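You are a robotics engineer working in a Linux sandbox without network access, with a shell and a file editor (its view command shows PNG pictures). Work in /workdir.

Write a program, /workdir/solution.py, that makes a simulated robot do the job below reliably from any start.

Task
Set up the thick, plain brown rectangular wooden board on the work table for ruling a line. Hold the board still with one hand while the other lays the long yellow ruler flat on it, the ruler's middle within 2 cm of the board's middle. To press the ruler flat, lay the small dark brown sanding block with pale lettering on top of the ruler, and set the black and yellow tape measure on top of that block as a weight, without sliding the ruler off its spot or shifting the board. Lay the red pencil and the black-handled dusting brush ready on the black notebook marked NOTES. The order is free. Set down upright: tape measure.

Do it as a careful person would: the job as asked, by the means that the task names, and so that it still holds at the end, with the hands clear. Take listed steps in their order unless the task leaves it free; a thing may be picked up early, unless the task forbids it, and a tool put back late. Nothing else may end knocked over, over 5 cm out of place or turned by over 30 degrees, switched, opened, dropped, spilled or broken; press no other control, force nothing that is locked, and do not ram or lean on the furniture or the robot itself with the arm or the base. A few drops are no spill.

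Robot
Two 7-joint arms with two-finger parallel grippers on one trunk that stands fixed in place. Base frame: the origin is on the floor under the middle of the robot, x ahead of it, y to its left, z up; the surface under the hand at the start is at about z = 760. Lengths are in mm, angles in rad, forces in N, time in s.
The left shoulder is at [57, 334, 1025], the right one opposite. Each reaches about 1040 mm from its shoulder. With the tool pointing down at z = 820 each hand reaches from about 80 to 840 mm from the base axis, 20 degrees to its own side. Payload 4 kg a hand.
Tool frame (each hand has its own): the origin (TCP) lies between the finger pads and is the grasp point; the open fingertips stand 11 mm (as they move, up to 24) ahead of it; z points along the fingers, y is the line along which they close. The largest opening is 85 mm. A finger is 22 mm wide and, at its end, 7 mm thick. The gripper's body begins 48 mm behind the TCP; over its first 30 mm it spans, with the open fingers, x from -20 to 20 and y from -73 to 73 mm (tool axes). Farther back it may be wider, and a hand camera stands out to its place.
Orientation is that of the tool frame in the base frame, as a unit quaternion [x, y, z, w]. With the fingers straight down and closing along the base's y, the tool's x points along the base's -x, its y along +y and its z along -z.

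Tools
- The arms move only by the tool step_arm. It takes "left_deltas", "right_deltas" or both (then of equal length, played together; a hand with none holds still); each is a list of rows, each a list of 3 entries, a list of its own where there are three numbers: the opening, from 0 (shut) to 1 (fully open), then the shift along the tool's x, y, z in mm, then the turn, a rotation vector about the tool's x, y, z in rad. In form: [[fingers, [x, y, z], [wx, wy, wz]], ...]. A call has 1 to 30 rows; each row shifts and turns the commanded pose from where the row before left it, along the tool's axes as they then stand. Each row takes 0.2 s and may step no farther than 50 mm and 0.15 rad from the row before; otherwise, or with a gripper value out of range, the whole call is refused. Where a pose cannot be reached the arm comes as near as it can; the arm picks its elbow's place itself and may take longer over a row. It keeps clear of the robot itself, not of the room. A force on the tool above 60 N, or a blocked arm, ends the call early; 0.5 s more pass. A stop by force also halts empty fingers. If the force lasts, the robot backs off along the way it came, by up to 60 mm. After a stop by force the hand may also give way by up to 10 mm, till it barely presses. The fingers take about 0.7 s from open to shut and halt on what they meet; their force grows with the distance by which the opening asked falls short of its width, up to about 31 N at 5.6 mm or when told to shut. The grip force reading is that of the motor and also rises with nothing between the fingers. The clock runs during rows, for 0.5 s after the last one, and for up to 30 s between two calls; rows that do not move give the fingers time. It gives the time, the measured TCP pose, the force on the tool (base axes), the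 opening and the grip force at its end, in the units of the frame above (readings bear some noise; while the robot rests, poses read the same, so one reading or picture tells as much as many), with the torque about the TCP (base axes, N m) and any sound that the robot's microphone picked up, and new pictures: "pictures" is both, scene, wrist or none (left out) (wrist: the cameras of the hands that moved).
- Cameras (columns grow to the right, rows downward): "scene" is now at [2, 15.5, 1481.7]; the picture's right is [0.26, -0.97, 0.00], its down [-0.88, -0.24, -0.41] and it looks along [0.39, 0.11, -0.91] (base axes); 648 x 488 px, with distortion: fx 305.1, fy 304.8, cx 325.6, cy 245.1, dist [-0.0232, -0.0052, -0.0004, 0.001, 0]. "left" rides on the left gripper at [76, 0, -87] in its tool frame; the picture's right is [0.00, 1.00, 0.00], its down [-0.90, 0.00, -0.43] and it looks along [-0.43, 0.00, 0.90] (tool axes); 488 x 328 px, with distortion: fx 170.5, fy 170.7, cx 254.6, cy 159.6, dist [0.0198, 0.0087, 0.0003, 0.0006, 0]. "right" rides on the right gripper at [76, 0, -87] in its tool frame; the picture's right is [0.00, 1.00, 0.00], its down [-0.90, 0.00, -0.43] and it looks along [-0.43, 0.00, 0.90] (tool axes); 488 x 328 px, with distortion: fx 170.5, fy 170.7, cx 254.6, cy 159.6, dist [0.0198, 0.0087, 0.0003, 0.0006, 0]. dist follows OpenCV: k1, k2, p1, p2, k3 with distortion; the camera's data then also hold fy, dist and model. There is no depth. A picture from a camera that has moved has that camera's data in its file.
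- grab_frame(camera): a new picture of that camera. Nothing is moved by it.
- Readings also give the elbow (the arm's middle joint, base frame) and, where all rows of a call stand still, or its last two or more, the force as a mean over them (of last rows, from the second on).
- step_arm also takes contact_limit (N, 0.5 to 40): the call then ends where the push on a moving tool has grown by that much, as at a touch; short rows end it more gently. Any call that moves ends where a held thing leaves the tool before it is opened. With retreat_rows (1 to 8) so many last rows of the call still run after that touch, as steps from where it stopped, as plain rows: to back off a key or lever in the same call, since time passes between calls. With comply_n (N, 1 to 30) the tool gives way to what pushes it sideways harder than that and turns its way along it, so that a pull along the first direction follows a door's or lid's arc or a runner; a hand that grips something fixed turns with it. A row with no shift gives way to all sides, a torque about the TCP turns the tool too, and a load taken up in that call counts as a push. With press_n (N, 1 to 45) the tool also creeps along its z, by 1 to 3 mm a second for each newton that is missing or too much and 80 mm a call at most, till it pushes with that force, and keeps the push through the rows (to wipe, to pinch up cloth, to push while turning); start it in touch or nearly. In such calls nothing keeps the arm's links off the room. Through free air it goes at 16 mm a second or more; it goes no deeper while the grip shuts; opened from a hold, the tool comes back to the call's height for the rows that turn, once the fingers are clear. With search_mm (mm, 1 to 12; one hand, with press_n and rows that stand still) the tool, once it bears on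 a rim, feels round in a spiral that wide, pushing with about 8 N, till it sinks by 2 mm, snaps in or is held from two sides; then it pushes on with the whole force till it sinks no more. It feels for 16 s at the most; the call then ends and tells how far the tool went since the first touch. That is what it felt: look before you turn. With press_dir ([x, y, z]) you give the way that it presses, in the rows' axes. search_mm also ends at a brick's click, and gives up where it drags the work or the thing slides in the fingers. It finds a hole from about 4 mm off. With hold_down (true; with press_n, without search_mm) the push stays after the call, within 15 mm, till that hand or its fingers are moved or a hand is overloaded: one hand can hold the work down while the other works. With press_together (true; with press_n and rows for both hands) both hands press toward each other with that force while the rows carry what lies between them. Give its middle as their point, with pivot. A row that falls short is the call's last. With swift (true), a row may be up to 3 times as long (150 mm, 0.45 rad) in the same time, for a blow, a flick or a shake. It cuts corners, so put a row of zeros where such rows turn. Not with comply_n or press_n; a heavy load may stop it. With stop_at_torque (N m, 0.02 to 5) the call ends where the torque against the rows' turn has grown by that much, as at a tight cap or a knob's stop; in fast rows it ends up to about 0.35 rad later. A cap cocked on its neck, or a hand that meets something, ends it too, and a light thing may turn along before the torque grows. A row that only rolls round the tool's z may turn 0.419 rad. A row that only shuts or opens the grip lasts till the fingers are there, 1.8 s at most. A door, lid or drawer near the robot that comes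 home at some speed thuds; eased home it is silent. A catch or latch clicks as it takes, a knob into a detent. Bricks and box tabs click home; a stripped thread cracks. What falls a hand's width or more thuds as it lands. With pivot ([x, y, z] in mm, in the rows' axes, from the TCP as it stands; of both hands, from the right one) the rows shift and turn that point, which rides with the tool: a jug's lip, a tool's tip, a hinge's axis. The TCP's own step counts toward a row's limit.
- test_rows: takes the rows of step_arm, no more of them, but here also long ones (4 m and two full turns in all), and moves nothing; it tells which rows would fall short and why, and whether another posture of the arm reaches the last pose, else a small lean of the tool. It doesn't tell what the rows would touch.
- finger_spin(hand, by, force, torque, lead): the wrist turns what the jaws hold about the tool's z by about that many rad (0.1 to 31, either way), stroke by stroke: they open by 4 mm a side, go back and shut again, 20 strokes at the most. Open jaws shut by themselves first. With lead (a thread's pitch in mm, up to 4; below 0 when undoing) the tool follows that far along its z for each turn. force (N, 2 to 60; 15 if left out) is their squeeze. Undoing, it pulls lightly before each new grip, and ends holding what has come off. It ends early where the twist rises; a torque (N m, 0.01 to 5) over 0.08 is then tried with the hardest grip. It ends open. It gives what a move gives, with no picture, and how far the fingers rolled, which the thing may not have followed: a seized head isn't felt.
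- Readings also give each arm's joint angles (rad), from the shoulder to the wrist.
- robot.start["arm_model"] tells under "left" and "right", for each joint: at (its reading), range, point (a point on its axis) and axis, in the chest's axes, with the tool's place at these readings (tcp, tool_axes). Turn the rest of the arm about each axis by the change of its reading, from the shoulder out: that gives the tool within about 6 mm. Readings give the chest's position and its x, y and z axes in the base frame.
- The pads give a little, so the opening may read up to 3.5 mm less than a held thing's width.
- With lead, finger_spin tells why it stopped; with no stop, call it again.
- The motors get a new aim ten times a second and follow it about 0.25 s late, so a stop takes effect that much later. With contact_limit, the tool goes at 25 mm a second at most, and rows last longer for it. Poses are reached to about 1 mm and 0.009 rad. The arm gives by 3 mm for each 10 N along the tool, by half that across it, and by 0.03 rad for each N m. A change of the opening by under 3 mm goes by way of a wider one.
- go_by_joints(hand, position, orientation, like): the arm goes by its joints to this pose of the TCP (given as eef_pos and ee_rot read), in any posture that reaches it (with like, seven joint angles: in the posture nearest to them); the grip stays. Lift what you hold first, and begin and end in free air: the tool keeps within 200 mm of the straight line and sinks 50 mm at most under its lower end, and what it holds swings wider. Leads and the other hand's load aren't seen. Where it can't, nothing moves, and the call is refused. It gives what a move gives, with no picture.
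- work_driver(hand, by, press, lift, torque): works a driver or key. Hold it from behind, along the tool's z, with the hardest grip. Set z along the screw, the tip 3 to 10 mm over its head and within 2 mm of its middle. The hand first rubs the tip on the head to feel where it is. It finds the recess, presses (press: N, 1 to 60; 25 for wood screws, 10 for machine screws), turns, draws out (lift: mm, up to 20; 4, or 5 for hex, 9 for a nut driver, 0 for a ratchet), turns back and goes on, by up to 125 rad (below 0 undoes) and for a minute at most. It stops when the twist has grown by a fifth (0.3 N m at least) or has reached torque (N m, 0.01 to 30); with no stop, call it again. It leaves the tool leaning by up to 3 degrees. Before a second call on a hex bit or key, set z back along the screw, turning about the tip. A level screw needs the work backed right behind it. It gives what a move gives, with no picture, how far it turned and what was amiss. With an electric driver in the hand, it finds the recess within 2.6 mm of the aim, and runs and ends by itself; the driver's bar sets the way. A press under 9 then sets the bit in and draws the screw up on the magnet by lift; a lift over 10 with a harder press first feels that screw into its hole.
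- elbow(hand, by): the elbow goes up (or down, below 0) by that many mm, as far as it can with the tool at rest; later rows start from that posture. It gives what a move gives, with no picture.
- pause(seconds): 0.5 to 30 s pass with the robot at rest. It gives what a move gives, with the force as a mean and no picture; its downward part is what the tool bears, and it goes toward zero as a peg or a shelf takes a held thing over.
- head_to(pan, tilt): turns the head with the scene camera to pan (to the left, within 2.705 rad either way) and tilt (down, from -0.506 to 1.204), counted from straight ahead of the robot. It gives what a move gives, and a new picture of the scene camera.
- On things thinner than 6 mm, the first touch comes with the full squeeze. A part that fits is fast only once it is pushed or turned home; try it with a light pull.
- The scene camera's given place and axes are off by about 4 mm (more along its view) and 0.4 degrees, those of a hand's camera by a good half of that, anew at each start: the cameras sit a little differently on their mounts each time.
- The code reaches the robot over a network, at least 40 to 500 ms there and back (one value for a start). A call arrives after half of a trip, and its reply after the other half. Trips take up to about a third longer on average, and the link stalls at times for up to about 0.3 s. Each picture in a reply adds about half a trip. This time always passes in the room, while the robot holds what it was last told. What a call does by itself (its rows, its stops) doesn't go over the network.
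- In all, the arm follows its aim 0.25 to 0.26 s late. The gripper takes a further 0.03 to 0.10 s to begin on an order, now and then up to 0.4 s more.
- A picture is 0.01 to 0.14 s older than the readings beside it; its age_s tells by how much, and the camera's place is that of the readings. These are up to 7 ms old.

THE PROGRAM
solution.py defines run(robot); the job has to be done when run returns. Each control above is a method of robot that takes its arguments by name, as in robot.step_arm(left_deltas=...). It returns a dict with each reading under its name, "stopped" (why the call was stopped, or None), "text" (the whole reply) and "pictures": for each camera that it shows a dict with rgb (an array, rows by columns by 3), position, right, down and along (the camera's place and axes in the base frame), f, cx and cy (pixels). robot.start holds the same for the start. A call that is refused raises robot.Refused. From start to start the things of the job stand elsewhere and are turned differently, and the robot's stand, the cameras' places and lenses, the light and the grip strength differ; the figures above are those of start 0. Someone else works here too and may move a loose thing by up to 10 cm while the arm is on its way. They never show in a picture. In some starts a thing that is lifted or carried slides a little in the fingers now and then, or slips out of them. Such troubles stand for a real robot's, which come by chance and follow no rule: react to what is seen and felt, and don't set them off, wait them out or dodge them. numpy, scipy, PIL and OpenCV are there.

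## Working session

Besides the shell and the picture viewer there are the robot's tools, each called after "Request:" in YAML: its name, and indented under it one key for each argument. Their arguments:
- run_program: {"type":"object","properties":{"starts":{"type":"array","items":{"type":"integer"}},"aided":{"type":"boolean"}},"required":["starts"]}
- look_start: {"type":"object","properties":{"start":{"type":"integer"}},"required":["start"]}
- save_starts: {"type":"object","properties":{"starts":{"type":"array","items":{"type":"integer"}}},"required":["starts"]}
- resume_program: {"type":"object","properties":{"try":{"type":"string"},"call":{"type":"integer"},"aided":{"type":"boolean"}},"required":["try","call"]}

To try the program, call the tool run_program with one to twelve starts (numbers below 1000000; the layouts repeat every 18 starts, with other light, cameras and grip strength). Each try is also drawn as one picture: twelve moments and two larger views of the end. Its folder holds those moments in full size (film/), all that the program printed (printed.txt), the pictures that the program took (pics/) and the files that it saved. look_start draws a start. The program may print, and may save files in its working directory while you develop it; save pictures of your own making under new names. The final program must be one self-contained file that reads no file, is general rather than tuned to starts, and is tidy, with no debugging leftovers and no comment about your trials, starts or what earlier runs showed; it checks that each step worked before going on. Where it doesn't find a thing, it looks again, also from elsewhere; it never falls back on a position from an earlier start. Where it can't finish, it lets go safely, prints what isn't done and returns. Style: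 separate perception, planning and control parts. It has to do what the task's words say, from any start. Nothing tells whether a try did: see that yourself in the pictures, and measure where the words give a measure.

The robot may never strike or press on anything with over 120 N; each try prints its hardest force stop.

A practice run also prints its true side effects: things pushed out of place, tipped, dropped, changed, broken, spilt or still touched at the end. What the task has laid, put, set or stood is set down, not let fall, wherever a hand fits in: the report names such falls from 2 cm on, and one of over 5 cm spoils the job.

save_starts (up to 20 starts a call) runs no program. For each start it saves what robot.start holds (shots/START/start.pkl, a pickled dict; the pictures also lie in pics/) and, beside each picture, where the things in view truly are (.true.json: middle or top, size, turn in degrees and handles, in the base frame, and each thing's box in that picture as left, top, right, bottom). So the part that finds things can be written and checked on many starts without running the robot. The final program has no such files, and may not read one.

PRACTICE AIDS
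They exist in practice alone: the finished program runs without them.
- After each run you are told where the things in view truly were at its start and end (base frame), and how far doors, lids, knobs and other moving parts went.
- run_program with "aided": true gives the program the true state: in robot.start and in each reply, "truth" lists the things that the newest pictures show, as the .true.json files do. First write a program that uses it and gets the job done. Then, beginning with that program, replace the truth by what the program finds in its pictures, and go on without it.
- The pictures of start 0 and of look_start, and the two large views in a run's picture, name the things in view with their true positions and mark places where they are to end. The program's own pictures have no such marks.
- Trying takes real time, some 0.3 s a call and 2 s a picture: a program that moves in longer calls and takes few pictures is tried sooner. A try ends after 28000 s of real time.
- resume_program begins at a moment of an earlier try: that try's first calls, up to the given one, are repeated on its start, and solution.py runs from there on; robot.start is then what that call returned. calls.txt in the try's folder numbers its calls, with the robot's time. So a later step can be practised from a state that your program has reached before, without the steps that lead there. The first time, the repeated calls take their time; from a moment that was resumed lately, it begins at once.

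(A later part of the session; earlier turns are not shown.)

View /workdir/runs/043_start1021/film.png

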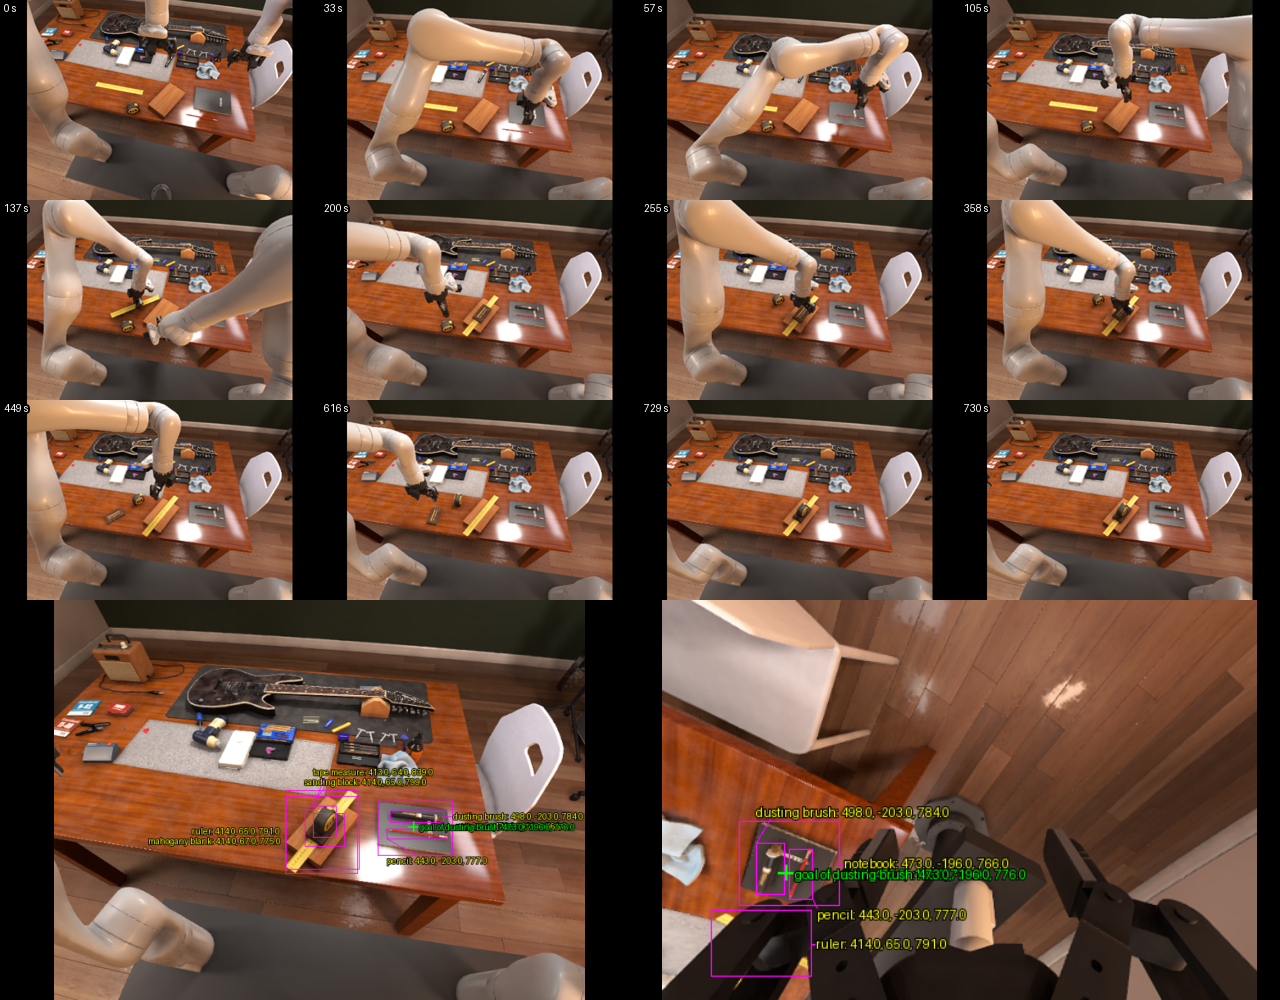

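```bash
cd /workdir && sed -n 1,480p solution.py
```

```text
"""Sets up a board for ruling a line, and lays a pencil and a brush on a notebook.

The parts are: the model of things and robot, perception, planning, control, and the job
that ties them together. Lengths are in mm, angles in rad, places in the base frame.
"""
from collections import Counter
from contextlib import suppress
from dataclasses import dataclass, field, replace
from functools import partial
from itertools import product

import cv2
import numpy as np
from scipy.ndimage import gaussian_filter1d
from scipy.sparse import csr_matrix
from scipy.sparse.csgraph import dijkstra
from scipy.spatial.transform import Rotation

# ======================================================================================
# Model: the things of the job and the robot's body
# ======================================================================================

TABLE_Z = 760.0
TRAVEL_HEIGHT = 150.0           # of empty fingers above the table; clears the tallest things on it
HANDS = ("left", "right")
SIDE = {"left": 1.0, "right": -1.0}
OTHER = {"left": "right", "right": "left"}
FULL_OPENING = 85.0
HAND_LENGTH = 310.0             # from the wrist's centre to the TCP
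UP = np.array([0.0, 0.0, 1.0])


@dataclass(frozen=True)
class Thing:
    """A thing of the job, with the size of the box around it."""
    name: str
    length: float
    width: float
    height: float
    period: float = np.pi       # the turn after which it looks the same


BOARD = Thing("board", 200, 120, 30)
NOTEBOOK = Thing("notebook", 210, 155, 13)
RULER = Thing("ruler", 312, 34, 3)
BLOCK = Thing("sanding block", 110, 60, 13)
TAPE = Thing("tape measure", 72, 32, 67, 2 * np.pi)
PENCIL = Thing("pencil", 172, 8, 8)
BRUSH = Thing("dusting brush", 155, 22, 24, 2 * np.pi)
THINGS = (BOARD, NOTEBOOK, RULER, BLOCK, TAPE, PENCIL, BRUSH)
TOPPLED = Thing("toppled tape measure", 68, 72, 32, 2 * np.pi)      # its length runs from its foot to its top
OTHER_FORM = {TAPE: TOPPLED, TOPPLED: TAPE}
GOES_ON = {PENCIL: NOTEBOOK, BRUSH: NOTEBOOK, RULER: BOARD, BLOCK: RULER, TAPE: BLOCK}   # in working order


def foundation(thing):
    """The thing at the bottom of the pile to which a thing belongs."""
    return foundation(GOES_ON[thing]) if thing in GOES_ON else thing


def direction(angle):
    """The level unit vector (or vectors) at this angle from the base's x."""
    return np.stack([np.cos(angle), np.sin(angle)], -1)


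def wrap(angle, period=2 * np.pi):
    return (angle + period / 2) % period - period / 2


@dataclass(frozen=True, eq=False)
class Spot:
    """Where a thing lies: its middle, the way of its length, the height of its underside."""
    thing: Thing
    xy: np.ndarray
    yaw: float
    base: float = TABLE_Z

    @property
    def top(self):
        return self.base + self.thing.height

    @property
    def axes(self):
        return direction(np.array([self.yaw, self.yaw + np.pi / 2]))

    def to_base(self, local):
        return self.xy + np.asarray(local, float) @ self.axes

    def to_local(self, xy):
        return (np.asarray(xy, float) - self.xy) @ self.axes.T

    def outline(self, step=None):
        """The corners of the footprint or, with a step, points all round it."""
        half = np.array([self.thing.length, self.thing.width]) / 2
        corners = half * np.array([[1, 1], [-1, 1], [-1, -1], [1, -1]])
        if step:
            corners = np.vstack([np.linspace(a, b, int(np.linalg.norm(b - a) / step) + 2)
                                 for a, b in zip(corners, np.roll(corners, -1, 0))])
        return self.to_base(corners)

    def corners(self, margin=0.0):
        """The eight corners of the box around the thing, widened by a margin."""
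        half = np.array([self.thing.length, self.thing.width]) / 2 + margin
        return np.array([[*self.to_base(half * signs), z] for *signs, z
                         in product((-1, 1), (-1, 1), (self.base, self.top))])

    def level_distance(self, xy):
        """How far points lie outside the footprint (negative inside)."""
        over = np.abs(self.to_local(xy)) - np.array([self.thing.length, self.thing.width]) / 2
        return np.linalg.norm(np.maximum(over, 0), axis=-1) + np.minimum(over.max(-1), 0)

    def distance(self, points):
        """How far points in space lie from the thing, which counts as solid down to the table."""
        level, above = self.level_distance(points[..., :2]), points[..., 2] - self.top
        return (np.hypot(np.maximum(level, 0), np.maximum(above, 0))
                + np.minimum(np.maximum(level, above), 0))

    def carried(self, before, after):
        """This spot, taken along by a thing that went from one spot to another."""
        return replace(self, xy=after.to_base(before.to_local(self.xy)), yaw=self.yaw + after.yaw - before.yaw,
                       base=self.base + after.base - before.base)

    def shift_from(self, other):
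        """The most that a point on the thing's axis lies away from its place at another spot."""
        turn = abs(wrap(self.yaw - other.yaw, self.thing.period))
        return np.linalg.norm(self.xy - other.xy) + turn * min(self.thing.length / 2, 60)


# An aim is a pose of a hand: x, y, z of the TCP, heading, tilt, roll. With no tilt and roll
# the fingers point down and the tool's -x points along the heading. A tilt turns the tool
# about the line along which the fingers close; below zero it lifts the camera's side.

def tool_axes(aim):
    """The tool's rotation matrix at an aim, or the matrices at an array of aims."""
    aim = np.asarray(aim, float)
    angles = (aim[..., [3, 5, 4]] * [1, 1, -1]).reshape(-1, 3)
    matrices = Rotation.from_euler("ZXY", angles).as_matrix() * [-1, 1, -1]
    return matrices.reshape(aim.shape[:-1] + (3, 3))


def shifted(aim, shift):
    return np.asarray(aim, float) + np.concatenate([shift, np.zeros(3)])


def carried_aim(aim, before, after):
    """An aim, taken along by a thing that went from one spot to another."""
    return np.array([*after.to_base(before.to_local(aim[:2])), aim[2], aim[3] + after.yaw - before.yaw, *aim[4:]])


def tip_length(opening):
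    """How far the fingertips stand ahead of the TCP at an opening."""
    return np.interp(opening, [0, 12, 25, 38, 51, 68, 85], [24.2, 24.3, 24, 22.9, 20.6, 16.6, 10.9])


def hand_spheres(opening):
    """The hand as spheres (x, y, z, radius) in the tool frame; the first twelve are the pads."""
    tip, half = tip_length(opening), opening / 2
    pairs = list(product((-1, 1), repeat=2))
    spheres = [(7 * i, j * (half + r), tip - back, r)
               for back, r in ((4, 4), (17, 5), (30, 6)) for i, j in pairs]
    spheres += [(7 * i, j * (half + 16), tip - 46, 14) for i, j in pairs]
    spheres += [(5 * i, j * (half / 2 + 40), -72, 15) for i, j in pairs]
    spheres += [(0, 0, -68, 24), (0, 0, -112, 40), (0, 0, -160, 41),         # palm
                (82, 0, -98, 23), (-45, 0, -100, 22),                        # camera, back box
                (60, -25, -152, 26), (60, 25, -152, 26),                     # sensor bar
                (0, 0, -210, 44), (0, 0, -260, 48), (0, 0, -HAND_LENGTH, 55)]
    return np.array(spheres, float)


def with_radii(centres, radii):
    return np.concatenate([centres, np.broadcast_to(radii, centres.shape[:-1])[..., None]], -1)


def place_spheres(aim, spheres):
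    """Tool-frame spheres in the base frame, at an aim or at each of an array of aims."""
    aim = np.asarray(aim, float)
    return with_radii(aim[..., None, :3] + spheres[:, :3] @ np.swapaxes(tool_axes(aim), -1, -2), spheres[:, 3])


def sphere_gaps(sets, others):
    """The least gap between each of some sets of spheres and one set of others."""
    sets, gaps = np.float32(sets), np.inf
    x, y, z, radii = np.ascontiguousarray(np.moveaxis(sets, -1, 0))
    for other in np.float32(others):
        apart = np.sqrt((x - other[0]) ** 2 + (y - other[1]) ** 2 + (z - other[2]) ** 2)
        gaps = np.minimum(gaps, apart - other[3])
    return (gaps - radii).min(-1)


class Arm:
    """What one arm can reach, judged by the wrist's place relative to the shoulder."""
    NEAREST, FARTHEST = 256.0, 721.0
    TWIST_LIMIT = 2.55          # of the last joint, with room for the elbow's own choice
    ELBOW_RISE, LINK_RADIUS = 400.0, 62.0

    def __init__(self, hand, start):
        self.hand, self.side = hand, SIDE[hand]
        points = np.array(start["arm_model"][hand]["point"], float)
        chest, axes = np.array(start["chest position"]), np.array(start["chest axes"])
        self.shoulder = chest + np.array([*points[0, :2], points[1, 2]]) @ axes

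    def to_wrist(self, aim):
        aim = np.asarray(aim, float)
        return aim[..., :3] - HAND_LENGTH * tool_axes(aim)[..., 2] - self.shoulder

    def azimuth(self, aim):
        wrist = self.to_wrist(aim)
        return np.arctan2(wrist[..., 1], wrist[..., 0])

    def twist(self, aim):
        """About the angle of the last joint at an aim, with the elbow up."""
        return wrap(np.pi - self.side * (np.asarray(aim)[..., 3] - self.azimuth(aim)))

    def unwound(self, aim, twist=0.0):
        """The same pose, with the full turns in its heading that put the last joint near twist."""
        aim = np.array(aim, float)
        wanted = self.azimuth(aim) + self.side * (np.pi - twist)
        aim[..., 3] = wanted + wrap(aim[..., 3] - wanted)
        return aim

    def within_reach(self, aim):
        """The aim, moved level if it is out of reach or would stand the upper arm on end."""
        wrist = self.to_wrist(aim)
        radius = np.linalg.norm(wrist[:2])
        least = self.NEAREST + 0.25 * max(0, wrist[2] - 100)
        most = np.sqrt(self.FARTHEST ** 2 - wrist[2] ** 2)
        return shifted(aim, [*(wrist[:2] * (np.clip(radius, least, most) / radius - 1)), 0])

    def overlook(self, aim, spot):
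        """An aim above another from which the hand's camera sees a spot and its surroundings."""
        z = tool_axes(aim)[:, 2]
        rise = max(TABLE_Z + TRAVEL_HEIGHT - spot.base, 120, 0.6 * spot.thing.length)
        return self.within_reach(shifted(aim, z * rise / z[2]))

    def plumb_overlook(self, heading, spot):
        """The like, straight over the spot's middle."""
        return self.overlook([*spot.xy, spot.top + 20, heading, 0, 0], spot)

    def rest_aim(self):
        """Where the hand waits, clear of the work and of the head's view of it."""
        azimuth = self.side * 1.0
        return self.unwound([*(self.shoulder[:2] + 400 * direction(azimuth)), TABLE_Z + 290, azimuth + np.pi, 0, 0])

    def route(self, start, goal):
        """Waypoints for the empty hand: up over all things, across and down, all within reach."""
        goal = self.unwound(goal)
        ends = [shifted(aim, max(0, TABLE_Z + TRAVEL_HEIGHT + 24 - aim[2]) * UP) for aim in (start, goal)]
        return [self.within_reach(aim) for aim in np.linspace(*ends, 9)] + [goal]

    def spheres(self, aim, in_hand):
        """The given tool-frame spheres at an aim, and the links as if they ran level at the elbow's height."""
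        links = self.shoulder + np.linspace(0, 1, 9)[:, None] * self.to_wrist(aim)[..., None, :] * [1, 1, 0]
        links = with_radii(links + self.ELBOW_RISE * UP, self.LINK_RADIUS)
        return np.concatenate([place_spheres(aim, in_hand), links], -2)

    def swing_strain(self, spot):
        """A cost for leaning far to both ends of a thing, which only goes well across the arm at a middle reach."""
        x, y = spot.xy - self.shoulder[:2]
        return ((np.hypot(x, y) - 540) / 60) ** 2 + ((abs(wrap(spot.yaw - np.arctan2(y, x))) - 1.75) / 0.25) ** 2

    def strain(self, aim):
        """A cost for being near the arm's limits; infinite beyond them."""
        stretch, twist = np.linalg.norm(self.to_wrist(aim), axis=-1), np.abs(self.twist(aim))
        room = np.minimum(stretch - self.NEAREST, self.FARTHEST - stretch)
        cost = np.maximum(0, 1 - room / 25) * 0.4 + 0.1 * twist + np.maximum(0, twist - 1.9)
        return np.where((room < 0) | (twist > self.TWIST_LIMIT), np.inf, cost)


def body_spheres(reading, arms):
    """Both arms with their hands as spheres (x, y, z, radius) in the base frame."""
    spheres = []
    for hand, arm in arms.items():
        axes = Rotation.from_quat(reading[f"{hand}_ee_rot"]).as_matrix()
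        own = hand_spheres(reading[f"{hand}_width"])
        pivots = np.array([(14 * i, 16 * j, -66, 9) for i, j in product((-1, 1), repeat=2)])
        knuckles = np.linspace(own[8:12] + [0, 0, -16, 2], pivots, 5).reshape(-1, 4)
        own = np.vstack([own, (own[:16] + own[4:20]) / 2, knuckles])
        own[:, :3] = reading[f"{hand}_eef_pos"] + own[:, :3] @ axes.T
        wrist, elbow = reading[f"{hand}_eef_pos"] - HAND_LENGTH * axes[:, 2], reading[f"{hand}_elbow"]
        joints = [wrist, elbow, arm.shoulder, arm.shoulder - 300 * UP]
        links = np.vstack([np.linspace(a, b, 9) for a, b in zip(joints, joints[1:])])
        spheres += [own + [0, 0, 0, 2], with_radii(links, arm.LINK_RADIUS)]
    return np.vstack(spheres)


# ======================================================================================
# Perception: colours, models of how the things look, and the search for them in a picture
# ======================================================================================

LIGHT, GREEN, BLUE, HUE = range(4)      # a pixel's features
TAPE_HUB = np.array([-2.0, 0.0, 34.0])  # the middle of its discs, in the tape measure's frame
NEUTRAL = 0.4                           # the evidence of a probe that cannot be seen


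def between(values, none_below, low, high, none_above):
    """1 from low to high, falling to 0 at the outer bounds."""
    return np.clip(np.minimum((values - none_below) / (low - none_below),
                              (none_above - values) / (none_above - high)), 0, 1)


def ramp(values, none, full):
    return np.clip((values - none) / (full - none), 0, 1)


def colour_features(rgb):
    """Log brightness and hue, both relative to the table's wood, and green and blue over red."""
    red, green, blue = cv2.split(cv2.GaussianBlur(rgb.astype(np.float32), (0, 0), 0.6) + 4)
    light, hue = np.log(red + green + blue), (green - blue) / np.maximum(red - blue, 12)
    wood = (blue < 0.36 * red) & (red > 60) & (np.abs(hue - 0.32) < 0.1)
    usual = [np.median(f[wood]) for f in (light, hue)] if wood.mean() > 0.02 else (5.55, 0.32)
    return cv2.merge([light - usual[0], green / red, blue / red, hue - usual[1]])


def yellow(f):
    return ramp(f[..., HUE], 0.13, 0.24) * ramp(f[..., BLUE], 0.8, 0.68) * ramp(f[..., LIGHT], -1.1, -0.7)


def light_wood(f):
    return (between(f[..., HUE], 0, 0.04, 0.14, 0.24) * between(f[..., BLUE], 0.2, 0.28, 0.48, 0.62)
            * ramp(f[..., LIGHT], -0.5, -0.1))


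def dark_wood(f):
    return (between(f[..., HUE], -0.12, -0.03, 0.2, 0.35) * between(f[..., BLUE], 0.28, 0.37, 0.6, 0.72)
            * between(f[..., LIGHT], -1.5, -1.0, 0.1, 0.5))


def grey(f):
    return between(f[..., BLUE], 0.42, 0.6, 1.15, 1.4) * between(f[..., LIGHT], -2.2, -1.6, 0.6, 1.1)


def black(f):
    return between(f[..., BLUE], 0.42, 0.6, 1.1, 1.4) * ramp(f[..., LIGHT], 0.35, 0.0)


def table_wood(f):
    """The table top, also where a sheen lies on it."""
    sheen = np.clip(f[..., LIGHT], 0, 0.6)
    return (ramp(f[..., BLUE] - 0.6 * sheen, 0.46, 0.36) * between(f[..., HUE] + 0.2 * sheen, -0.2, -0.12, 0.1, 0.2)
            * ramp(f[..., LIGHT], -1.4, -0.9))


def pale(f):
    """Glare on the table, or a pale cloth spread on it."""
    return ramp(f[..., LIGHT], -0.05, 0.25) * between(f[..., BLUE], 0.25, 0.35, 1.12, 1.25) * (1 - yellow(f))


def open_ground(f):
    return np.maximum(table_wood(f), pale(f))


def contrast(a, b):
    """Whether two colours differ as they do across the edge of a thing."""
    step = (a - b)[..., :3] * np.float32([1.0, 3.0, 2.0])
    return ramp(np.sqrt(np.einsum("...i,...i", step, step)), 0.06, 0.36)


# A cue turns the features at a station's few probes into evidence from 0 to 1.

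def patch(colour):
    """Probes of which one at least has this colour."""
    return lambda f: colour(f).max(-1)


def edge(colour):
    """A probe of this colour, and probes beyond the thing's outline that differ from it."""
    return lambda f: (0.3 + 0.7 * colour(f[..., 0, :])) * contrast(f[..., :1, :], f[..., 1:, :]).max(-1)


def plain(f):
    """Probes that are all alike."""
    return 1 - contrast(f[..., :1, :], f[..., 1:, :]).max(-1)


def red_line(f):
    """A probe that is redder than those at both its sides, on wood or on a grey ground."""
    middle, step = f[..., 0, :], (f[..., 1:, :] - f[..., :1, :]).min(-2)
    on_wood = ramp(step[..., HUE], 0.02, 0.1) * ramp(middle[..., BLUE], 0.8, 0.6)
    return (np.maximum(on_wood, ramp(step[..., GREEN], 0.01, 0.1)) * ramp(middle[..., HUE], -0.02, -0.1)
            * ramp(middle[..., GREEN], 0.98, 0.85) * ramp(middle[..., LIGHT], -1.2, -0.8))


def dark_line(f):
    """Two probes beside a line and some on it, of which one is dark and darker than those two."""
    inner, outer = f[..., 2:, LIGHT].min(-1), f[..., :2, LIGHT].min(-1)
    return ramp(inner, 0.45, 0.05) * ramp(outer - inner, -0.15, 0.25) * grey(f[..., 2:, :]).max(-1).clip(0.3)


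def lettering(f):
    """Two probes of which one is brighter than all the others."""
    return ramp(f[..., :2, LIGHT].max(-1) - f[..., 2:, LIGHT].max(-1), -0.02, 0.15)


def white_mark(f):
    """A whitish probe that is far brighter than the darkest of the others."""
    return (ramp(f[..., 0, LIGHT] - f[..., 1:, LIGHT].min(-1), 0.3, 0.8) * ramp(f[..., 0, BLUE], 0.5, 0.68)
            * ramp(f[..., 0, LIGHT], -0.2, 0.3))


@dataclass(frozen=True, eq=False)
class Part:
    """Stations on a thing that are judged together, each with its probes in the thing's frame."""
    cue: callable
    probes: np.ndarray          # stations x probes x 3
    weight: float = 1.0
    normals: np.ndarray = None  # of stations that can face away from the camera

    def thinned(self):
        """The part with fewer stations, for a first sifting."""
        if self.normals is not None:
            return self
        return replace(self, probes=self.probes[::4])


def stations(xs, ys, z, *offsets):
    """Stations on a level grid, each with probes at these offsets (or one at the station)."""
    points = np.array(list(product(xs, ys, [z])), float)
    return points[:, None] + np.array(offsets or [(0, 0, 0)], float)


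def slab_parts(thing, colour, slack):
    """A flat box of one colour: its middle, its whole top, and its four edges."""
    x, y, z = thing.length / 2, thing.width / 2, thing.height
    along, across = (np.linspace(-0.85, 0.85, int(np.clip(half / 12, 3, 9))) * half for half in (x, y))
    core = 0.6 * y * np.array([-1, 0, 1])
    parts = [Part(patch(colour), stations(core, core, z), 0.3),
             Part(patch(colour), stations(along, 0.7 * y * np.array([-1, 0, 1]), z), 1.5)]
    for sign in (-1, 1):
        step = sign * slack
        parts += [Part(edge(colour), stations(along, [sign * y], z, (0, -step, 0), (0, step, 0), (0, step, -z))),
                  Part(edge(colour), stations([sign * x], across, z, (-step, 0, 0), (step, 0, 0), (step, 0, -z)),
                       min(1.0, 2 * y / x + 0.2))]
    return parts


def board_parts(slack):
    """A light slab whose top looks a little smaller than the box around it."""
    return slab_parts(replace(BOARD, length=BOARD.length - 3, width=BOARD.width - 2), light_wood, slack + 1)


def block_parts(slack):
    """A dark slab with two lines of lettering along its middle."""
    lines = stations(np.linspace(-27, 27, 7), [0], BLOCK.height, *[(0, y, 0) for y in (-7, 7, -22, 22)])
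    return slab_parts(BLOCK, dark_wood, slack) + [Part(lettering, lines, 0.5)]


def notebook_parts(slack):
    """A grey slab that is plain but for a word across it, toward one of its ends."""
    word = stations([0], np.linspace(-20, 20, 7), NOTEBOOK.height, *[(x, 0, 0) for x in (-50, 50, -28, 28)])
    halves = [stations(np.linspace(-85, 85, 7), ys, NOTEBOOK.height, (0, 0, 0), (7, 0, 0), (0, 7, 0))
              for ys in ([-40, -58], [40, 58])]
    cover = replace(NOTEBOOK, width=NOTEBOOK.width - 5)     # without the spiral
    return slab_parts(cover, grey, slack) + [Part(lettering, word, 0.5)] + [Part(plain, half) for half in halves]


def pencil_parts(slack):
    """A red line between two pale ends, the ferrule and the bare point."""
    beside = [(0, 0, 0), (0, -5.5 - slack, 0), (0, 5.5 + slack, 0)]
    line = [Part(red_line, stations(xs, [0], 5, *beside))
            for xs in (np.linspace(-18, 18, 5), np.linspace(-63, -27, 5), np.linspace(27, 63, 5))]
    beyond = Part(lambda f: 1 - red_line(f), stations([-103, -96, -74, 74, 96, 103], [0], 5, *beside), 0.7)
    ends = Part(lambda f: ramp(f[..., 0, GREEN] - f[..., 1, GREEN], 0.0, 0.2),
                np.array([[(x, 0, 5), (0.75 * x, 0, 5)] for x in (-76, -72, 72, 76)], float), 0.7)
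    return line + [beyond, ends]


def brush_parts(slack):
    """A black, glossy barrel with a white band and, before the bristles, a pale collar."""
    def barrel(xs):
        out = 12 + slack
        return Part(dark_line, stations(xs, [0], 11, *[(0, y, 0) for y in (-out, out, -6, 0, 6)]))

    def mark(xs, ys, z, back):
        return Part(white_mark, stations(xs, ys, z, (0, 0, 0), (back, -5, -4), (back, 5, -4)))

    butt = Part(edge(black), stations([-78], [0], 11, (slack + 2, 0, 0), (-slack - 2, 0, 0)), 0.3)
    return [mark([5, 11], [-3, 3], 16, 22), barrel([22, 29, 36, 43, 48]), barrel([-70, -62, -54, -40, -25]),
            mark([56], [-6, 0, 6], 15, -16), butt]
```

```bash
cd /workdir && sed -n 480,1000p solution.py
```

```text
def tape_parts(slack):
    """A round black case with a yellow button on its top and a yellow disc on each side."""
    def around_hub(degrees, radius, across):
        angles, sides = np.array(list(product(np.radians(degrees), (-1, 1)))).T
        radial = np.column_stack([np.cos(angles), 0 * angles, np.sin(angles)])
        outward = np.outer(sides, [0, 1, 0])
        return (TAPE_HUB + radius * radial + across * outward)[:, None], radial, outward

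    band, radial, _ = around_hub([-30, 0, 25, 100, 125, 150, 180, 210], 31, 7)
    discs, _, outward = around_hub([45, 135, 225, 315], 22, 16)
    rims, up, aside = around_hub([35, 60, 120, 145], 24, 15.5)
    top, out = [-18, -2, 12], 17 + slack
    sides = [Part(edge(black), stations(top, [0], 60, (0, 8 * sign, 0), (0, out * sign, 0), (0, out * sign, -52)), 0.7)
             for sign in (-1, 1)]
    ends = [Part(edge(black), stations([-2], [-8, 8], 44, (25 * sign, 0, 0), ((35 + slack) * sign, 0, 0),
                                       ((39 + slack) * sign, 0, -42)), 0.4) for sign in (-1, 1)]
    core = Part(patch(lambda f: np.maximum(black(f), yellow(f))), stations([-9, 0, 9], [-9, 0, 9], 34), 0.3)
    return [core, Part(patch(yellow), stations([19, 26], [-3, 3], 60), 1.5), Part(patch(black), band, 1.5, radial),
            Part(patch(yellow), discs, 1.5, outward), Part(patch(yellow), rims, 0.5, aside + 0.35 * up), *sides, *ends]


def toppled_parts(slack):
    """The tape measure on its side: a yellow disc with a label or clip, in a dark rim with a square foot."""
    def ring(degrees, *radii):
        points = direction(np.radians(degrees))[:, None] * np.array(radii)[:, None]
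        return np.dstack([points, np.full(points.shape[:2], z)])

    def glossy_yellow(f):
        return np.maximum(yellow(f), 0.9 * ramp(f[..., LIGHT], 0.6, 0.8)).max(-1)

    def not_yellow(f):
        return 1 - yellow(f).min(-1)

    def as_dark(f):
        return black(f[..., 1, :]) * ramp(f[..., 1, LIGHT] - f[..., 0, LIGHT], 0.6, 0.25)

    def silhouette(points, outward, leeway, weight):
        """The case's edge on both its sides: on the ground where its wall faces the camera, else at its face."""
        points, outward = (np.column_stack([xy, np.zeros(len(xy))]) for xy in (points, outward))
        probes = points[:, None] + outward[:, None] * np.array([[-leeway], [leeway]])
        probes, normals = np.vstack([probes + 2 * UP, probes + z * UP]), np.vstack([outward, 0.4 * UP - outward])
        return [Part(edge(black), probes * mirror, weight, normals * mirror) for mirror in ([1, 1, 1], [1, -1, 1])]

    z, radial = TOPPLED.height, direction(np.radians([20, 35, 50, 65]))
    arcs = [Part(glossy_yellow, ring(middle + np.array([-12, 12]), 25 - slack, 24))
            for middle in (180, 135, -135, 90, -90, 45, -45)]
    return [Part(patch(yellow), ring(np.arange(0, 360, 20), 25 - slack, 24), 2.0), *arcs,
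            *silhouette([(-34, 10), (-34, 21), (-34, 28)], [(-1, 0)] * 3, slack + 1, 1.5),
            *silhouette([(-29, 36), (-22, 36)], [(0, 1)] * 2, slack + 4, 1.0),
            *silhouette(33 * radial, radial, slack + 0.5, 1.0),
            *(Part(as_dark, ring(side * np.array([128, 132, 136]), 31, 43 - slack), 1.0) for side in (-1, 1)),
            Part(not_yellow, stations([-5, 5], [-5, 5], z)),
            Part(not_yellow, ring(np.arange(0, 360, 30), 30, 29 + slack))]


@dataclass(frozen=True)
class Look:
    """How a thing is searched for. The first of its parts is a small one at its middle."""
    parts: callable             # of the slack allowed at its edges
    step: float                 # of the coarse search, in mm at the middle and at the ends


LOOKS = {
    BOARD: Look(board_parts, 8),
    NOTEBOOK: Look(notebook_parts, 8),
    RULER: Look(partial(slab_parts, RULER, yellow), 8),
    BLOCK: Look(block_parts, 6),
    TAPE: Look(tape_parts, 6),
    TOPPLED: Look(toppled_parts, 5),
    PENCIL: Look(pencil_parts, 4),
    BRUSH: Look(brush_parts, 4),
}


def merit(evidence):
    """A part's factor in a score; a part that does not match lowers it without wiping it out."""
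    return 0.08 + 0.92 * evidence


@dataclass(frozen=True)
class Sighting:
    spot: Spot
    score: float                # from 0 to 1
    seen: float                 # the share of the thing's parts that were in view

    @property
    def fit(self):
        """The score of the parts that were in view."""
        return (self.score / merit(NEUTRAL) ** (1 - self.seen)) ** (1 / max(self.seen, 0.1))


class View:
    """One picture as colour features, without lens distortion and without the robot itself."""

    def __init__(self, picture, body):
        rgb, self.position = picture["rgb"], np.asarray(picture["position"], float)
        lens = np.array([[picture["f"], 0, picture["cx"]],
                         [0, picture.get("fy", picture["f"]), picture["cy"]],
                         [0, 0, 1]])
        self.matrix = lens @ np.array([picture[axis] for axis in ("right", "down", "along")], float)
        self.size, self.focal_length = rgb.shape[1::-1], picture["f"]
        maps = cv2.initUndistortRectifyMap(lens, np.asarray(picture.get("dist", np.zeros(5)), float),
                                           None, lens, self.size, cv2.CV_32FC1)
        self.features = self.sample(colour_features(rgb), *maps)
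        self.features[self.covered(body)] = np.nan

    @staticmethod
    def sample(image, columns, rows):
        return cv2.remap(image, columns.astype(np.float32), rows.astype(np.float32), cv2.INTER_LINEAR,
                         borderValue=(np.nan,) * 4)

    def covered(self, spheres):
        """The pixels whose rays meet one of the spheres."""
        columns, rows = np.meshgrid(*(np.arange(1.5, n, 4) for n in self.size))
        rays = np.stack([columns, rows, np.ones_like(rows)], -1) @ np.linalg.inv(self.matrix).T
        centres = spheres[:, :3] - self.position
        tangents = (centres ** 2).sum(1) - spheres[:, 3] ** 2
        ahead = rays @ centres[tangents > 0].T / np.linalg.norm(rays, axis=-1, keepdims=True)
        hit = (ahead > np.sqrt(tangents[tangents > 0])).any(-1)
        return cv2.resize(hit.astype(np.float32), self.size) > 0.1

    def pixel_size(self, xy):
        return np.linalg.norm(self.position - [*xy, TABLE_Z]) / self.focal_length

    def project(self, points):
        pixels = (points - self.position) @ self.matrix.T
        return pixels[..., :2] / np.maximum(pixels[..., 2:], 1e-3)

    def hidden_by(self, spots, margin=3.0):
        """The pixels that show these things."""
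        hidden = np.zeros(self.size[::-1], np.uint8)
        for spot in spots:
            corners = spot.corners(margin)
            if ((corners - self.position) @ self.matrix[2]).min() > 5:
                cv2.fillConvexPoly(hidden, cv2.convexHull(self.project(corners).round().astype(np.int32)), 1)
        return hidden > 0


class Finder:
    """Searches one view for one thing."""

    def __init__(self, view, thing, hiding=(), grounds=(open_ground,)):
        self.view, self.thing, self.look = view, thing, LOOKS[thing]
        self.features = np.where(view.hidden_by(hiding)[..., None], np.float32(np.nan), view.features)
        wider = replace(thing, length=thing.length + 26, width=thing.width + 22)
        ring = Spot(wider, np.zeros(2), 0.0).outline(step=thing.length / 5)
        heights = (0, thing.height) if thing.height > 25 else (thing.height / 2,)
        probes = np.stack([np.column_stack([ring, np.full(len(ring), z)]) for z in heights], 1)
        self.around = Part(patch(lambda f: np.max([ground(f) for ground in grounds], 0)), probes, 2.0)

    def parts(self, slack, xy):
        """The thing's parts and its surroundings, with no less slack than a pixel covers there."""
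        return self.look.parts(max(slack, 1.2 * self.view.pixel_size(xy))) + [self.around]

    def judge(self, poses, base, parts):
        """For each pose (x, y, yaw): how well the parts match, and the share of them in view."""
        chunks = [self.judge_few(poses[i:i + 8000], base, parts) for i in range(0, len(poses), 8000)]
        return np.concatenate(chunks, 1)

    def judge_few(self, poses, base, parts):
        turns = Rotation.from_rotvec(poses[:, 2:] * UP).as_matrix()
        origins = np.column_stack([poses[:, :2], np.full(len(poses), base)]) - self.view.position
        matrices = (self.view.matrix @ np.dstack([turns, origins])).astype(np.float32)
        total, seen, weights = 0.0, 0.0, 0.0
        for part in parts:
            probes = part.probes.reshape(-1, 3)
            u, v, depth = np.moveaxis(matrices @ np.float32([*probes.T, np.ones(len(probes))]), 1, 0)
            depth = np.maximum(depth, 1e-3)
            features = self.view.sample(self.features, u / depth, v / depth)
            evidence = part.cue(features.reshape(len(poses), *part.probes.shape[:2], 4))
            counts = np.ones(evidence.shape)
            if part.normals is not None:
                eye = -np.einsum("nij,ni->nj", turns, origins)[:, None] - part.probes[:, 0]
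                counts = ramp((eye * part.normals).sum(-1) / np.linalg.norm(eye, axis=-1), 0.1, 0.3) + 1e-6
            weight, count = part.weight * counts.max(1), counts.sum(1)
            total += weight * np.log(merit((np.nan_to_num(evidence, nan=NEUTRAL) * counts).sum(1) / count))
            seen += weight * (np.isfinite(evidence) * counts).sum(1) / count
            weights += weight
        return np.array([np.exp(total / weights), seen / weights])

    def check(self, spot):
        """How well a spot matches, allowing for another camera's error."""
        score, seen = self.judge(np.array([[*spot.xy, spot.yaw]]), spot.base, self.parts(7.0, spot.xy))[:, 0]
        return Sighting(spot, score, seen)

    def refine(self, spot):
        """The best match near a spot."""
        pose, arm = np.array([*spot.xy, spot.yaw]), self.thing.length / 2
        grid = np.array(list(product(np.linspace(-1, 1, 7), repeat=3))) / [1, 1, arm]
        for span, slack in ((1.5 * self.look.step, 5.0), (6.0, 3.5), (4.0, 2.5), (3.0, 2.5)):
            poses = pose + span * grid @ Rotation.from_rotvec(-pose[2] * UP).as_matrix()
            scores, seen = self.judge(poses, spot.base, self.parts(slack, pose[:2]))
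            shares = np.exp((scores - scores.max()) / 0.015)
            pose = shares @ poses / shares.sum()
        return Sighting(replace(spot, xy=pose[:2], yaw=pose[2]), scores.max(), seen[scores.argmax()])

    def search(self, centre, radius, base, allowed=None, count=4):
        """The best few matches with their middles in a circle, best first."""
        step, parts = self.look.step, self.parts(0.8 * self.look.step, centre)
        offsets = np.stack(np.meshgrid(*[np.arange(-radius, radius, step)] * 2), -1).reshape(-1, 2)
        middles = centre + offsets[np.hypot(*offsets.T) < radius]
        middles = middles[allowed(middles)] if allowed else middles
        if not len(middles):
            return []

        def turned(number):
            yaws = np.arange(number) * self.thing.period / number
            return np.column_stack([np.repeat(middles, number, 0), np.tile(yaws, len(middles))])

        if len(middles) > 4000:
            around = replace(self.around.thinned(), weight=parts[0].weight)
            scores, seen = self.judge(turned(6), base, [parts[0], around])
            middles = middles[np.argsort(-(scores * seen).reshape(-1, 6).max(1))[:4000]]
        poses = turned(int(self.thing.period * self.thing.length / 2 / step))
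        scores = self.judge(poses, base, [part.thinned() for part in parts])[0]
        poses = poses[np.argsort(-scores)[:5000]]
        scores, found = self.judge(poses, base, parts)[0], []
        for _ in range(count):
            best = poses[scores.argmax()]
            found.append(self.refine(Spot(self.thing, best[:2], best[2], base)))
            alike = np.abs(wrap(poses[:, 2] - best[2], self.thing.period)) < 0.5
            scores[alike & (np.hypot(*(poses[:, :2] - best[:2]).T) < 25)] = 0
        return sorted(found, key=lambda sighting: -sighting.score)


class Terrain:
    """The table's edges, and how high the other things on it can be at most, in cells."""
    CELL, CORNER, SHAPE = 8.0, np.array([-200.0, -1000.0]), (200, 275)
    TALLEST = 135.0             # of things that are not part of the job
    CLOTH = 60.0                # of what is pale or hidden, until a view shows bare wood there

    def __init__(self, view, spots):
        self.cells = self.CORNER + self.CELL * np.stack(np.indices(self.SHAPE), -1)
        wood = self.on_table_plane(view, table_wood(view.features) > 0.5)
        self.normals, self.offsets = self.edges(self.cells[wood], np.array([spot.xy for spot in spots]))
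        self.on_table = self.depth(self.cells) > 14
        self.doubtful = self.on_table.copy()
        self.clear_up(view, spots)
        reddish = (view.features[..., GREEN] < 0.8) & (view.features[..., LIGHT] > -0.6)
        cluttered = (open_ground(view.features) < 0.5) & ~reddish & ~view.hidden_by(spots, 12)
        harmless = self.without_specks(~self.on_table_plane(view, cluttered) | ~self.on_table)
        self.solid, eye = np.zeros(self.SHAPE, np.float32), view.position - TABLE_Z * UP
        for height in np.arange(0, self.TALLEST, 15):
            behind = eye[:2] + (self.cells - eye[:2]) * eye[2] / (eye[2] - height)
            self.solid[~harmless & ~harmless[self.index(behind)]] = height + 15
        beyond = self.cells @ self.normals.T - self.offsets
        own_side = self.offsets.argmin()
        self.solid[(beyond.max(-1) > 30) & (beyond[..., own_side] < 0)] = self.TALLEST

    @staticmethod
    def edges(wood, middles):
        """The normals and offsets of the rectangle around the things at which the wood ends most sharply."""
        marks = np.arange(-2000, 2000, 4.0)

        def edge_across(normal):
            slope = gaussian_filter1d(np.histogram(wood @ normal, marks)[0].astype(float), 2, order=1)
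            slope[marks[1:] < (middles @ normal).max()] = np.inf
            return slope.min(), marks[slope.argmin()] + 2

        normals = direction(np.radians(np.arange(0, 90, 0.5)[:, None] + [0, 90, 180, 270]))
        found = np.array([[edge_across(normal) for normal in four] for four in normals])
        best = found[..., 0].sum(1).argmin()
        return normals[best], found[best, :, 1]

    def depth(self, xy):
        """How far inside the table's edges points lie."""
        return (self.offsets - xy @ self.normals.T).min(-1)

    def index(self, xy):
        cells = np.rint((xy - self.CORNER) / self.CELL).astype(int)
        return tuple(np.moveaxis(np.clip(cells, 0, np.array(self.SHAPE) - 1), -1, 0))

    def disc(self, radius):
        return cv2.getStructuringElement(cv2.MORPH_ELLIPSE, (2 * round(radius / self.CELL) + 1,) * 2)

    def on_table_plane(self, view, mask):
        pixels = view.project(np.dstack([self.cells, np.full(self.SHAPE, TABLE_Z)]))
        return view.sample(np.float32(mask), pixels[..., 0], pixels[..., 1]) > 0.5

    def without_specks(self, mask):
        closed = cv2.morphologyEx(np.uint8(mask), cv2.MORPH_CLOSE, self.disc(8))
        return cv2.morphologyEx(closed, cv2.MORPH_OPEN, self.disc(16)) > 0

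    def clear_up(self, view, spots):
        """Removes the doubt where a view shows bare wood or the things of the job."""
        bare = self.on_table_plane(view, (table_wood(view.features) > 0.5) | view.hidden_by(spots, 12))
        self.doubtful &= ~self.without_specks(bare | ~self.doubtful)

    def heights(self):
        return np.maximum(self.solid, np.float32(self.CLOTH) * self.doubtful)


TOP_COLOURS = {BOARD: light_wood, NOTEBOOK: grey, RULER: yellow, BLOCK: dark_wood}   # of what can bear things


class Scene:
    """Where the things of the job are believed to lie, kept up to date from views."""
    NEARBY = 150.0              # how far from its last spot a thing is looked for first

    def __init__(self):
        self.spots = {}
        self.refuted = []       # spots at which a close look did not show the thing
        self.terrain = None     # known after the first survey

    def others(self, thing):
        return [spot for other, spot in self.spots.items() if other not in (thing, OTHER_FORM.get(thing))]

    def riders(self, thing):
        """The things that lie on a thing or on each other above it, lowest first."""
        pile = [self.spots[thing]] if thing in self.spots else []
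        for spot in sorted(self.others(thing), key=lambda spot: spot.base):
            if any(abs(spot.base - lower.top) < 1 and lower.level_distance(spot.outline(step=10)).min() < 0
                   for lower in pile):
                pile.append(spot)
        return [spot.thing for spot in pile[1:]]

    def in_place(self, thing):
        """Whether a thing lies where the job wants it, with some room for the error of seeing."""
        spot, below = self.spots.get(thing), self.spots.get(GOES_ON.get(thing))
        if not spot or not below or abs(spot.base - below.top) > 1:
            return False
        along, across = np.abs(below.to_local(spot.xy))
        leeway = 4 * bool(self.riders(thing))
        if thing is RULER:
            return np.hypot(along, across) < 12 + leeway
        if thing is BLOCK:
            return along < 45 and across < 9 + leeway and self.in_place(RULER)
        if thing is TAPE:
            return along < 25 and across < 13 and self.in_place(BLOCK)
        return below.level_distance(spot.xy) < -18 and below.level_distance(spot.outline()).max() < 22

    def supports(self, thing):
        """The spots of the things on which a thing could lie."""
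        riders = self.riders(thing)
        return [spot for spot in self.others(thing)
                if thing not in (BOARD, NOTEBOOK) and spot.thing in TOP_COLOURS and spot.thing not in riders]

    def level(self, thing, xy):
        """The height at which a thing would lie with its middle at these points."""
        level = np.full(np.shape(xy)[:-1], TABLE_Z)
        for support in self.supports(thing):
            level = np.where(support.level_distance(xy) < 0, np.maximum(level, support.top), level)
        return level

    def has_room(self, thing, base, xy):
        """Whether a thing could lie at a height with its middle at these points."""
        room = self.level(thing, xy) == base
        if self.terrain:
            room &= self.terrain.depth(xy) > -15
        for other in self.others(thing):
            if other.thing not in TOP_COLOURS and other.base == base > TABLE_Z:
                room &= other.level_distance(xy) > thing.width / 2 - 12
        return room

    def finder(self, view, thing, base, held):
        """A finder for a thing at a height: higher things hide it, its supports lie around it."""
        supports = self.supports(thing)
        pile = [lower for lower, upper in product(supports, repeat=2)
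                if abs(upper.top - base) < 1 and lower.top <= upper.top and lower.level_distance(upper.xy) < 0]
        hiding = [spot for spot in self.others(thing) if spot.top > base + thing.height]
        return Finder(view, thing, [*hiding, *held], [open_ground] + [TOP_COLOURS[spot.thing] for spot in pile])

    def sightings(self, view, thing, centre, radius, held=()):
        """The places in a circle where a view may show a thing, on the table or on other things."""
        found = []
        for base in {TABLE_Z, *(support.top for support in self.supports(thing))}:
            finder = self.finder(view, thing, base, held)
            found += finder.search(centre, radius, base, partial(self.has_room, thing, base))
        return found

    def settle(self, spot):
        """Takes a spot as a thing's new one; what lies on the thing goes along."""
        self.spots.pop(OTHER_FORM.get(spot.thing), None)
        old = self.spots.get(spot.thing)
        if old:
            spot = replace(spot, yaw=old.yaw + wrap(spot.yaw - old.yaw, spot.thing.period))
            for rider in self.riders(spot.thing):
                self.spots[rider] = self.spots[rider].carried(old, spot)
        self.spots[spot.thing] = spot

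    def following(self, spot, base):
        """Where a spot is now that was chosen on a thing's earlier spot (or, with None, on the table)."""
        return spot.carried(base, self.spots[base.thing]) if base else spot

    def unmoved(self, view, thing, held=()):
        """The sighting of a thing at its last spot."""
        return self.finder(view, thing, self.spots[thing].base, held).check(self.spots[thing])

    def nearby(self, view, thing, held=()):
        """The best sighting of a thing near its last spot, which stands if a partial view agrees with it."""
        old, same = self.spots[thing], self.unmoved(view, thing, held)
        found = self.sightings(view, thing, old.xy, self.NEARBY, held)
        if thing is TOPPLED or held:        # a round outline or a load in the way lets many spots fit
            kept = self.finder(view, thing, old.base, held).refine(old)
            found = [kept, *(sighting for sighting in found if sighting.score > kept.score + 0.05)]
        best = max(found, default=same, key=lambda sighting: sighting.score - sighting.spot.shift_from(old) / 5000)
        return same if same.seen < 0.78 and same.fit > min(best.fit, 1) - 0.06 else best

    def in_any_form(self, view, thing):
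        """The like, allowing for the tape measure having toppled over or been stood up."""
        found = [self.nearby(view, thing)]
        if thing in OTHER_FORM:
            found += self.sightings(view, OTHER_FORM[thing], self.spots[thing].xy, self.NEARBY)
        return max(found, key=lambda sighting: sighting.score)

    def anywhere(self, view, thing):
        """The best sighting of a thing within the hands' reach; refuted spots count for less."""
        def worth(sighting):
            return sighting.score - 0.12 * sum(spot.thing is thing and spot.level_distance(sighting.spot.xy) < 25
                                               for spot in self.refuted)
        best = max(self.sightings(view, thing, np.array([450.0, 50.0]), 800), key=worth)
        return replace(best, score=worth(best))


# ======================================================================================
# Planning: grasps, places, the hold on the board, and paths
# ======================================================================================

COLUMN = Thing("arm's column", 110, 110, 400)
PAD_HALF_WIDTH = 11.0
RIGHTING_TILT = -0.95           # of a grasp from which the hand can swing through a right angle
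FAST, CAREFUL, SLOW = (46.0, 0.14), (26.0, 0.08), (15.0, 0.04)      # the most a row shifts and turns


@dataclass(frozen=True)
class Style:
    """How a thing may be gripped and carried."""
    width: float                # between the pads, when held
    opening: float              # on the way down
    tips: float                 # height of the fingertips above its underside
    pinch: float                # height at which the pads meet it
    offsets: tuple              # places along its length
    most_tilt: float
    round: bool = False         # may be gripped at any angle about its length
    clearance: float = 17.0     # under it while it is carried
    sag: float = 0.0            # more of that over other things, as it can slide down and still be held
    pace: tuple = CAREFUL


STYLES = {
    RULER: Style(34, 44, -2.0, 2, (0, -20, 20, -40, 40, -60, 60), 0.65, clearance=14, pace=SLOW),
    BLOCK: Style(60, 79, 0.8, 7, (0, -15, 15, -30, 30), 0.9, clearance=21),
    TAPE: Style(32, 58, 14, 34, (0,), 0.9, clearance=13, sag=25),
    TOPPLED: Style(72, FULL_OPENING, 3.0, 20, (0,), 0.6),
    PENCIL: Style(8, 26, 0.4, 4, (0, -20, 20, -40, 40, -60, 60), 0.8),
    BRUSH: Style(20, 40, 2.0, 12, (0, -15, 15, -30, 30, -45, 45), 0.95, round=True),
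}


@dataclass(frozen=True)
class Grasp:
    """How a hand holds a thing: its turn against the thing's length, its lean, its offset."""
    hand: str
    thing: Thing
    turn: float
    tilt: float
    roll: float
    along: float
    slid: float = 0.0           # how far the thing may hang lower than it was gripped

    def aim(self, spot):
        """The hand's aim while the held thing is at this spot."""
        style = STYLES[self.thing]
        aim = np.array([0, 0, 0, spot.yaw + self.turn, self.tilt, self.roll])
        x, _, z = tool_axes(aim).T
        aim[2] = spot.base + style.tips + self.tip_depth(style.width)
        ahead = (aim[2] - spot.base - style.pinch) / -z[2]
        ahead = min(ahead, tip_length(style.width) - 2)
        aside = (spot.base + style.pinch - aim[2] - ahead * z[2]) / x[2] if abs(x[2]) > 0.05 else 0
        pinch = ahead * z + np.clip(aside, -8, 8) * x
        aim[:2] = spot.to_base([self.along, 0]) - pinch[:2]
        return shifted(aim, self.slid * UP)

    def righting(self, spot):
        """The aims that swing the toppled tape measure upright about its hub; at the last it is on its foot."""
        start, hub = self.aim(spot), np.array([*spot.xy, spot.base + TOPPLED.height / 2])
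        aims = np.tile(start, (10, 1))
        aims[:, 4] += np.minimum(np.arange(10) / 8, 1) * np.pi / 2
        aims[:, :3] = hub - tool_axes(aims) @ ((hub - start[:3]) @ tool_axes(start))
        aims[:, 2] += TAPE_HUB[2] - TOPPLED.height / 2
        aims[:-1, 2] += 14
        return aims

    def resembles(self, other):
        return ((self.hand, self.thing, self.turn, self.along) == (other.hand, other.thing, other.turn, other.along)
                and abs(self.tilt - other.tilt) < 0.2)

    def tip_depth(self, opening):
        """How far the fingers' lowest corner is below the TCP at an opening."""
        x, y, z = np.abs(tool_axes([0, 0, 0, 0, self.tilt, self.roll])[2])
        return tip_length(opening) * z + PAD_HALF_WIDTH * x + (opening / 2 + 7) * y

    def spot(self, aim):
        """Where the held thing is while the hand is at this aim."""
        at_origin = Spot(self.thing, np.zeros(2), aim[3] - self.turn, 0.0)
        shift = aim[:3] - self.aim(at_origin)[:3]
        return replace(at_origin, xy=shift[:2], base=shift[2])


@dataclass(frozen=True, eq=False)
class Transfer:
    """A way to take a thing elsewhere."""
    cost: float
    grasp: Grasp
    target: Spot
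    hold: np.ndarray = None     # the aim at which the other hand presses on the board meanwhile
    rights: bool = False        # stands the toppled tape measure up instead, where it is


def fingertip_aims(points, height):
    """The aims at which the closed fingertips rest on points at a height, and the cost of their lean."""
    leans = [(0, 0)] + [pair for a in (-0.6, -0.45, -0.3, 0.3, 0.45, 0.6) for pair in ((a, 0), (0, a))]
    aims = np.array([[*xy, height, heading, *lean] for xy, heading, lean
                     in product(points, np.arange(12) * np.pi / 6, leans)])
    axes = tool_axes(aims)
    aims[:, :3] -= tip_length(0) * axes[:, :, 2]
    aims[:, 2] += PAD_HALF_WIDTH * np.abs(axes[:, 2, 0]) + 7 * np.abs(axes[:, 2, 1])
    return aims, np.abs(aims[:, 4]) + 1.5 * np.abs(aims[:, 5])
```

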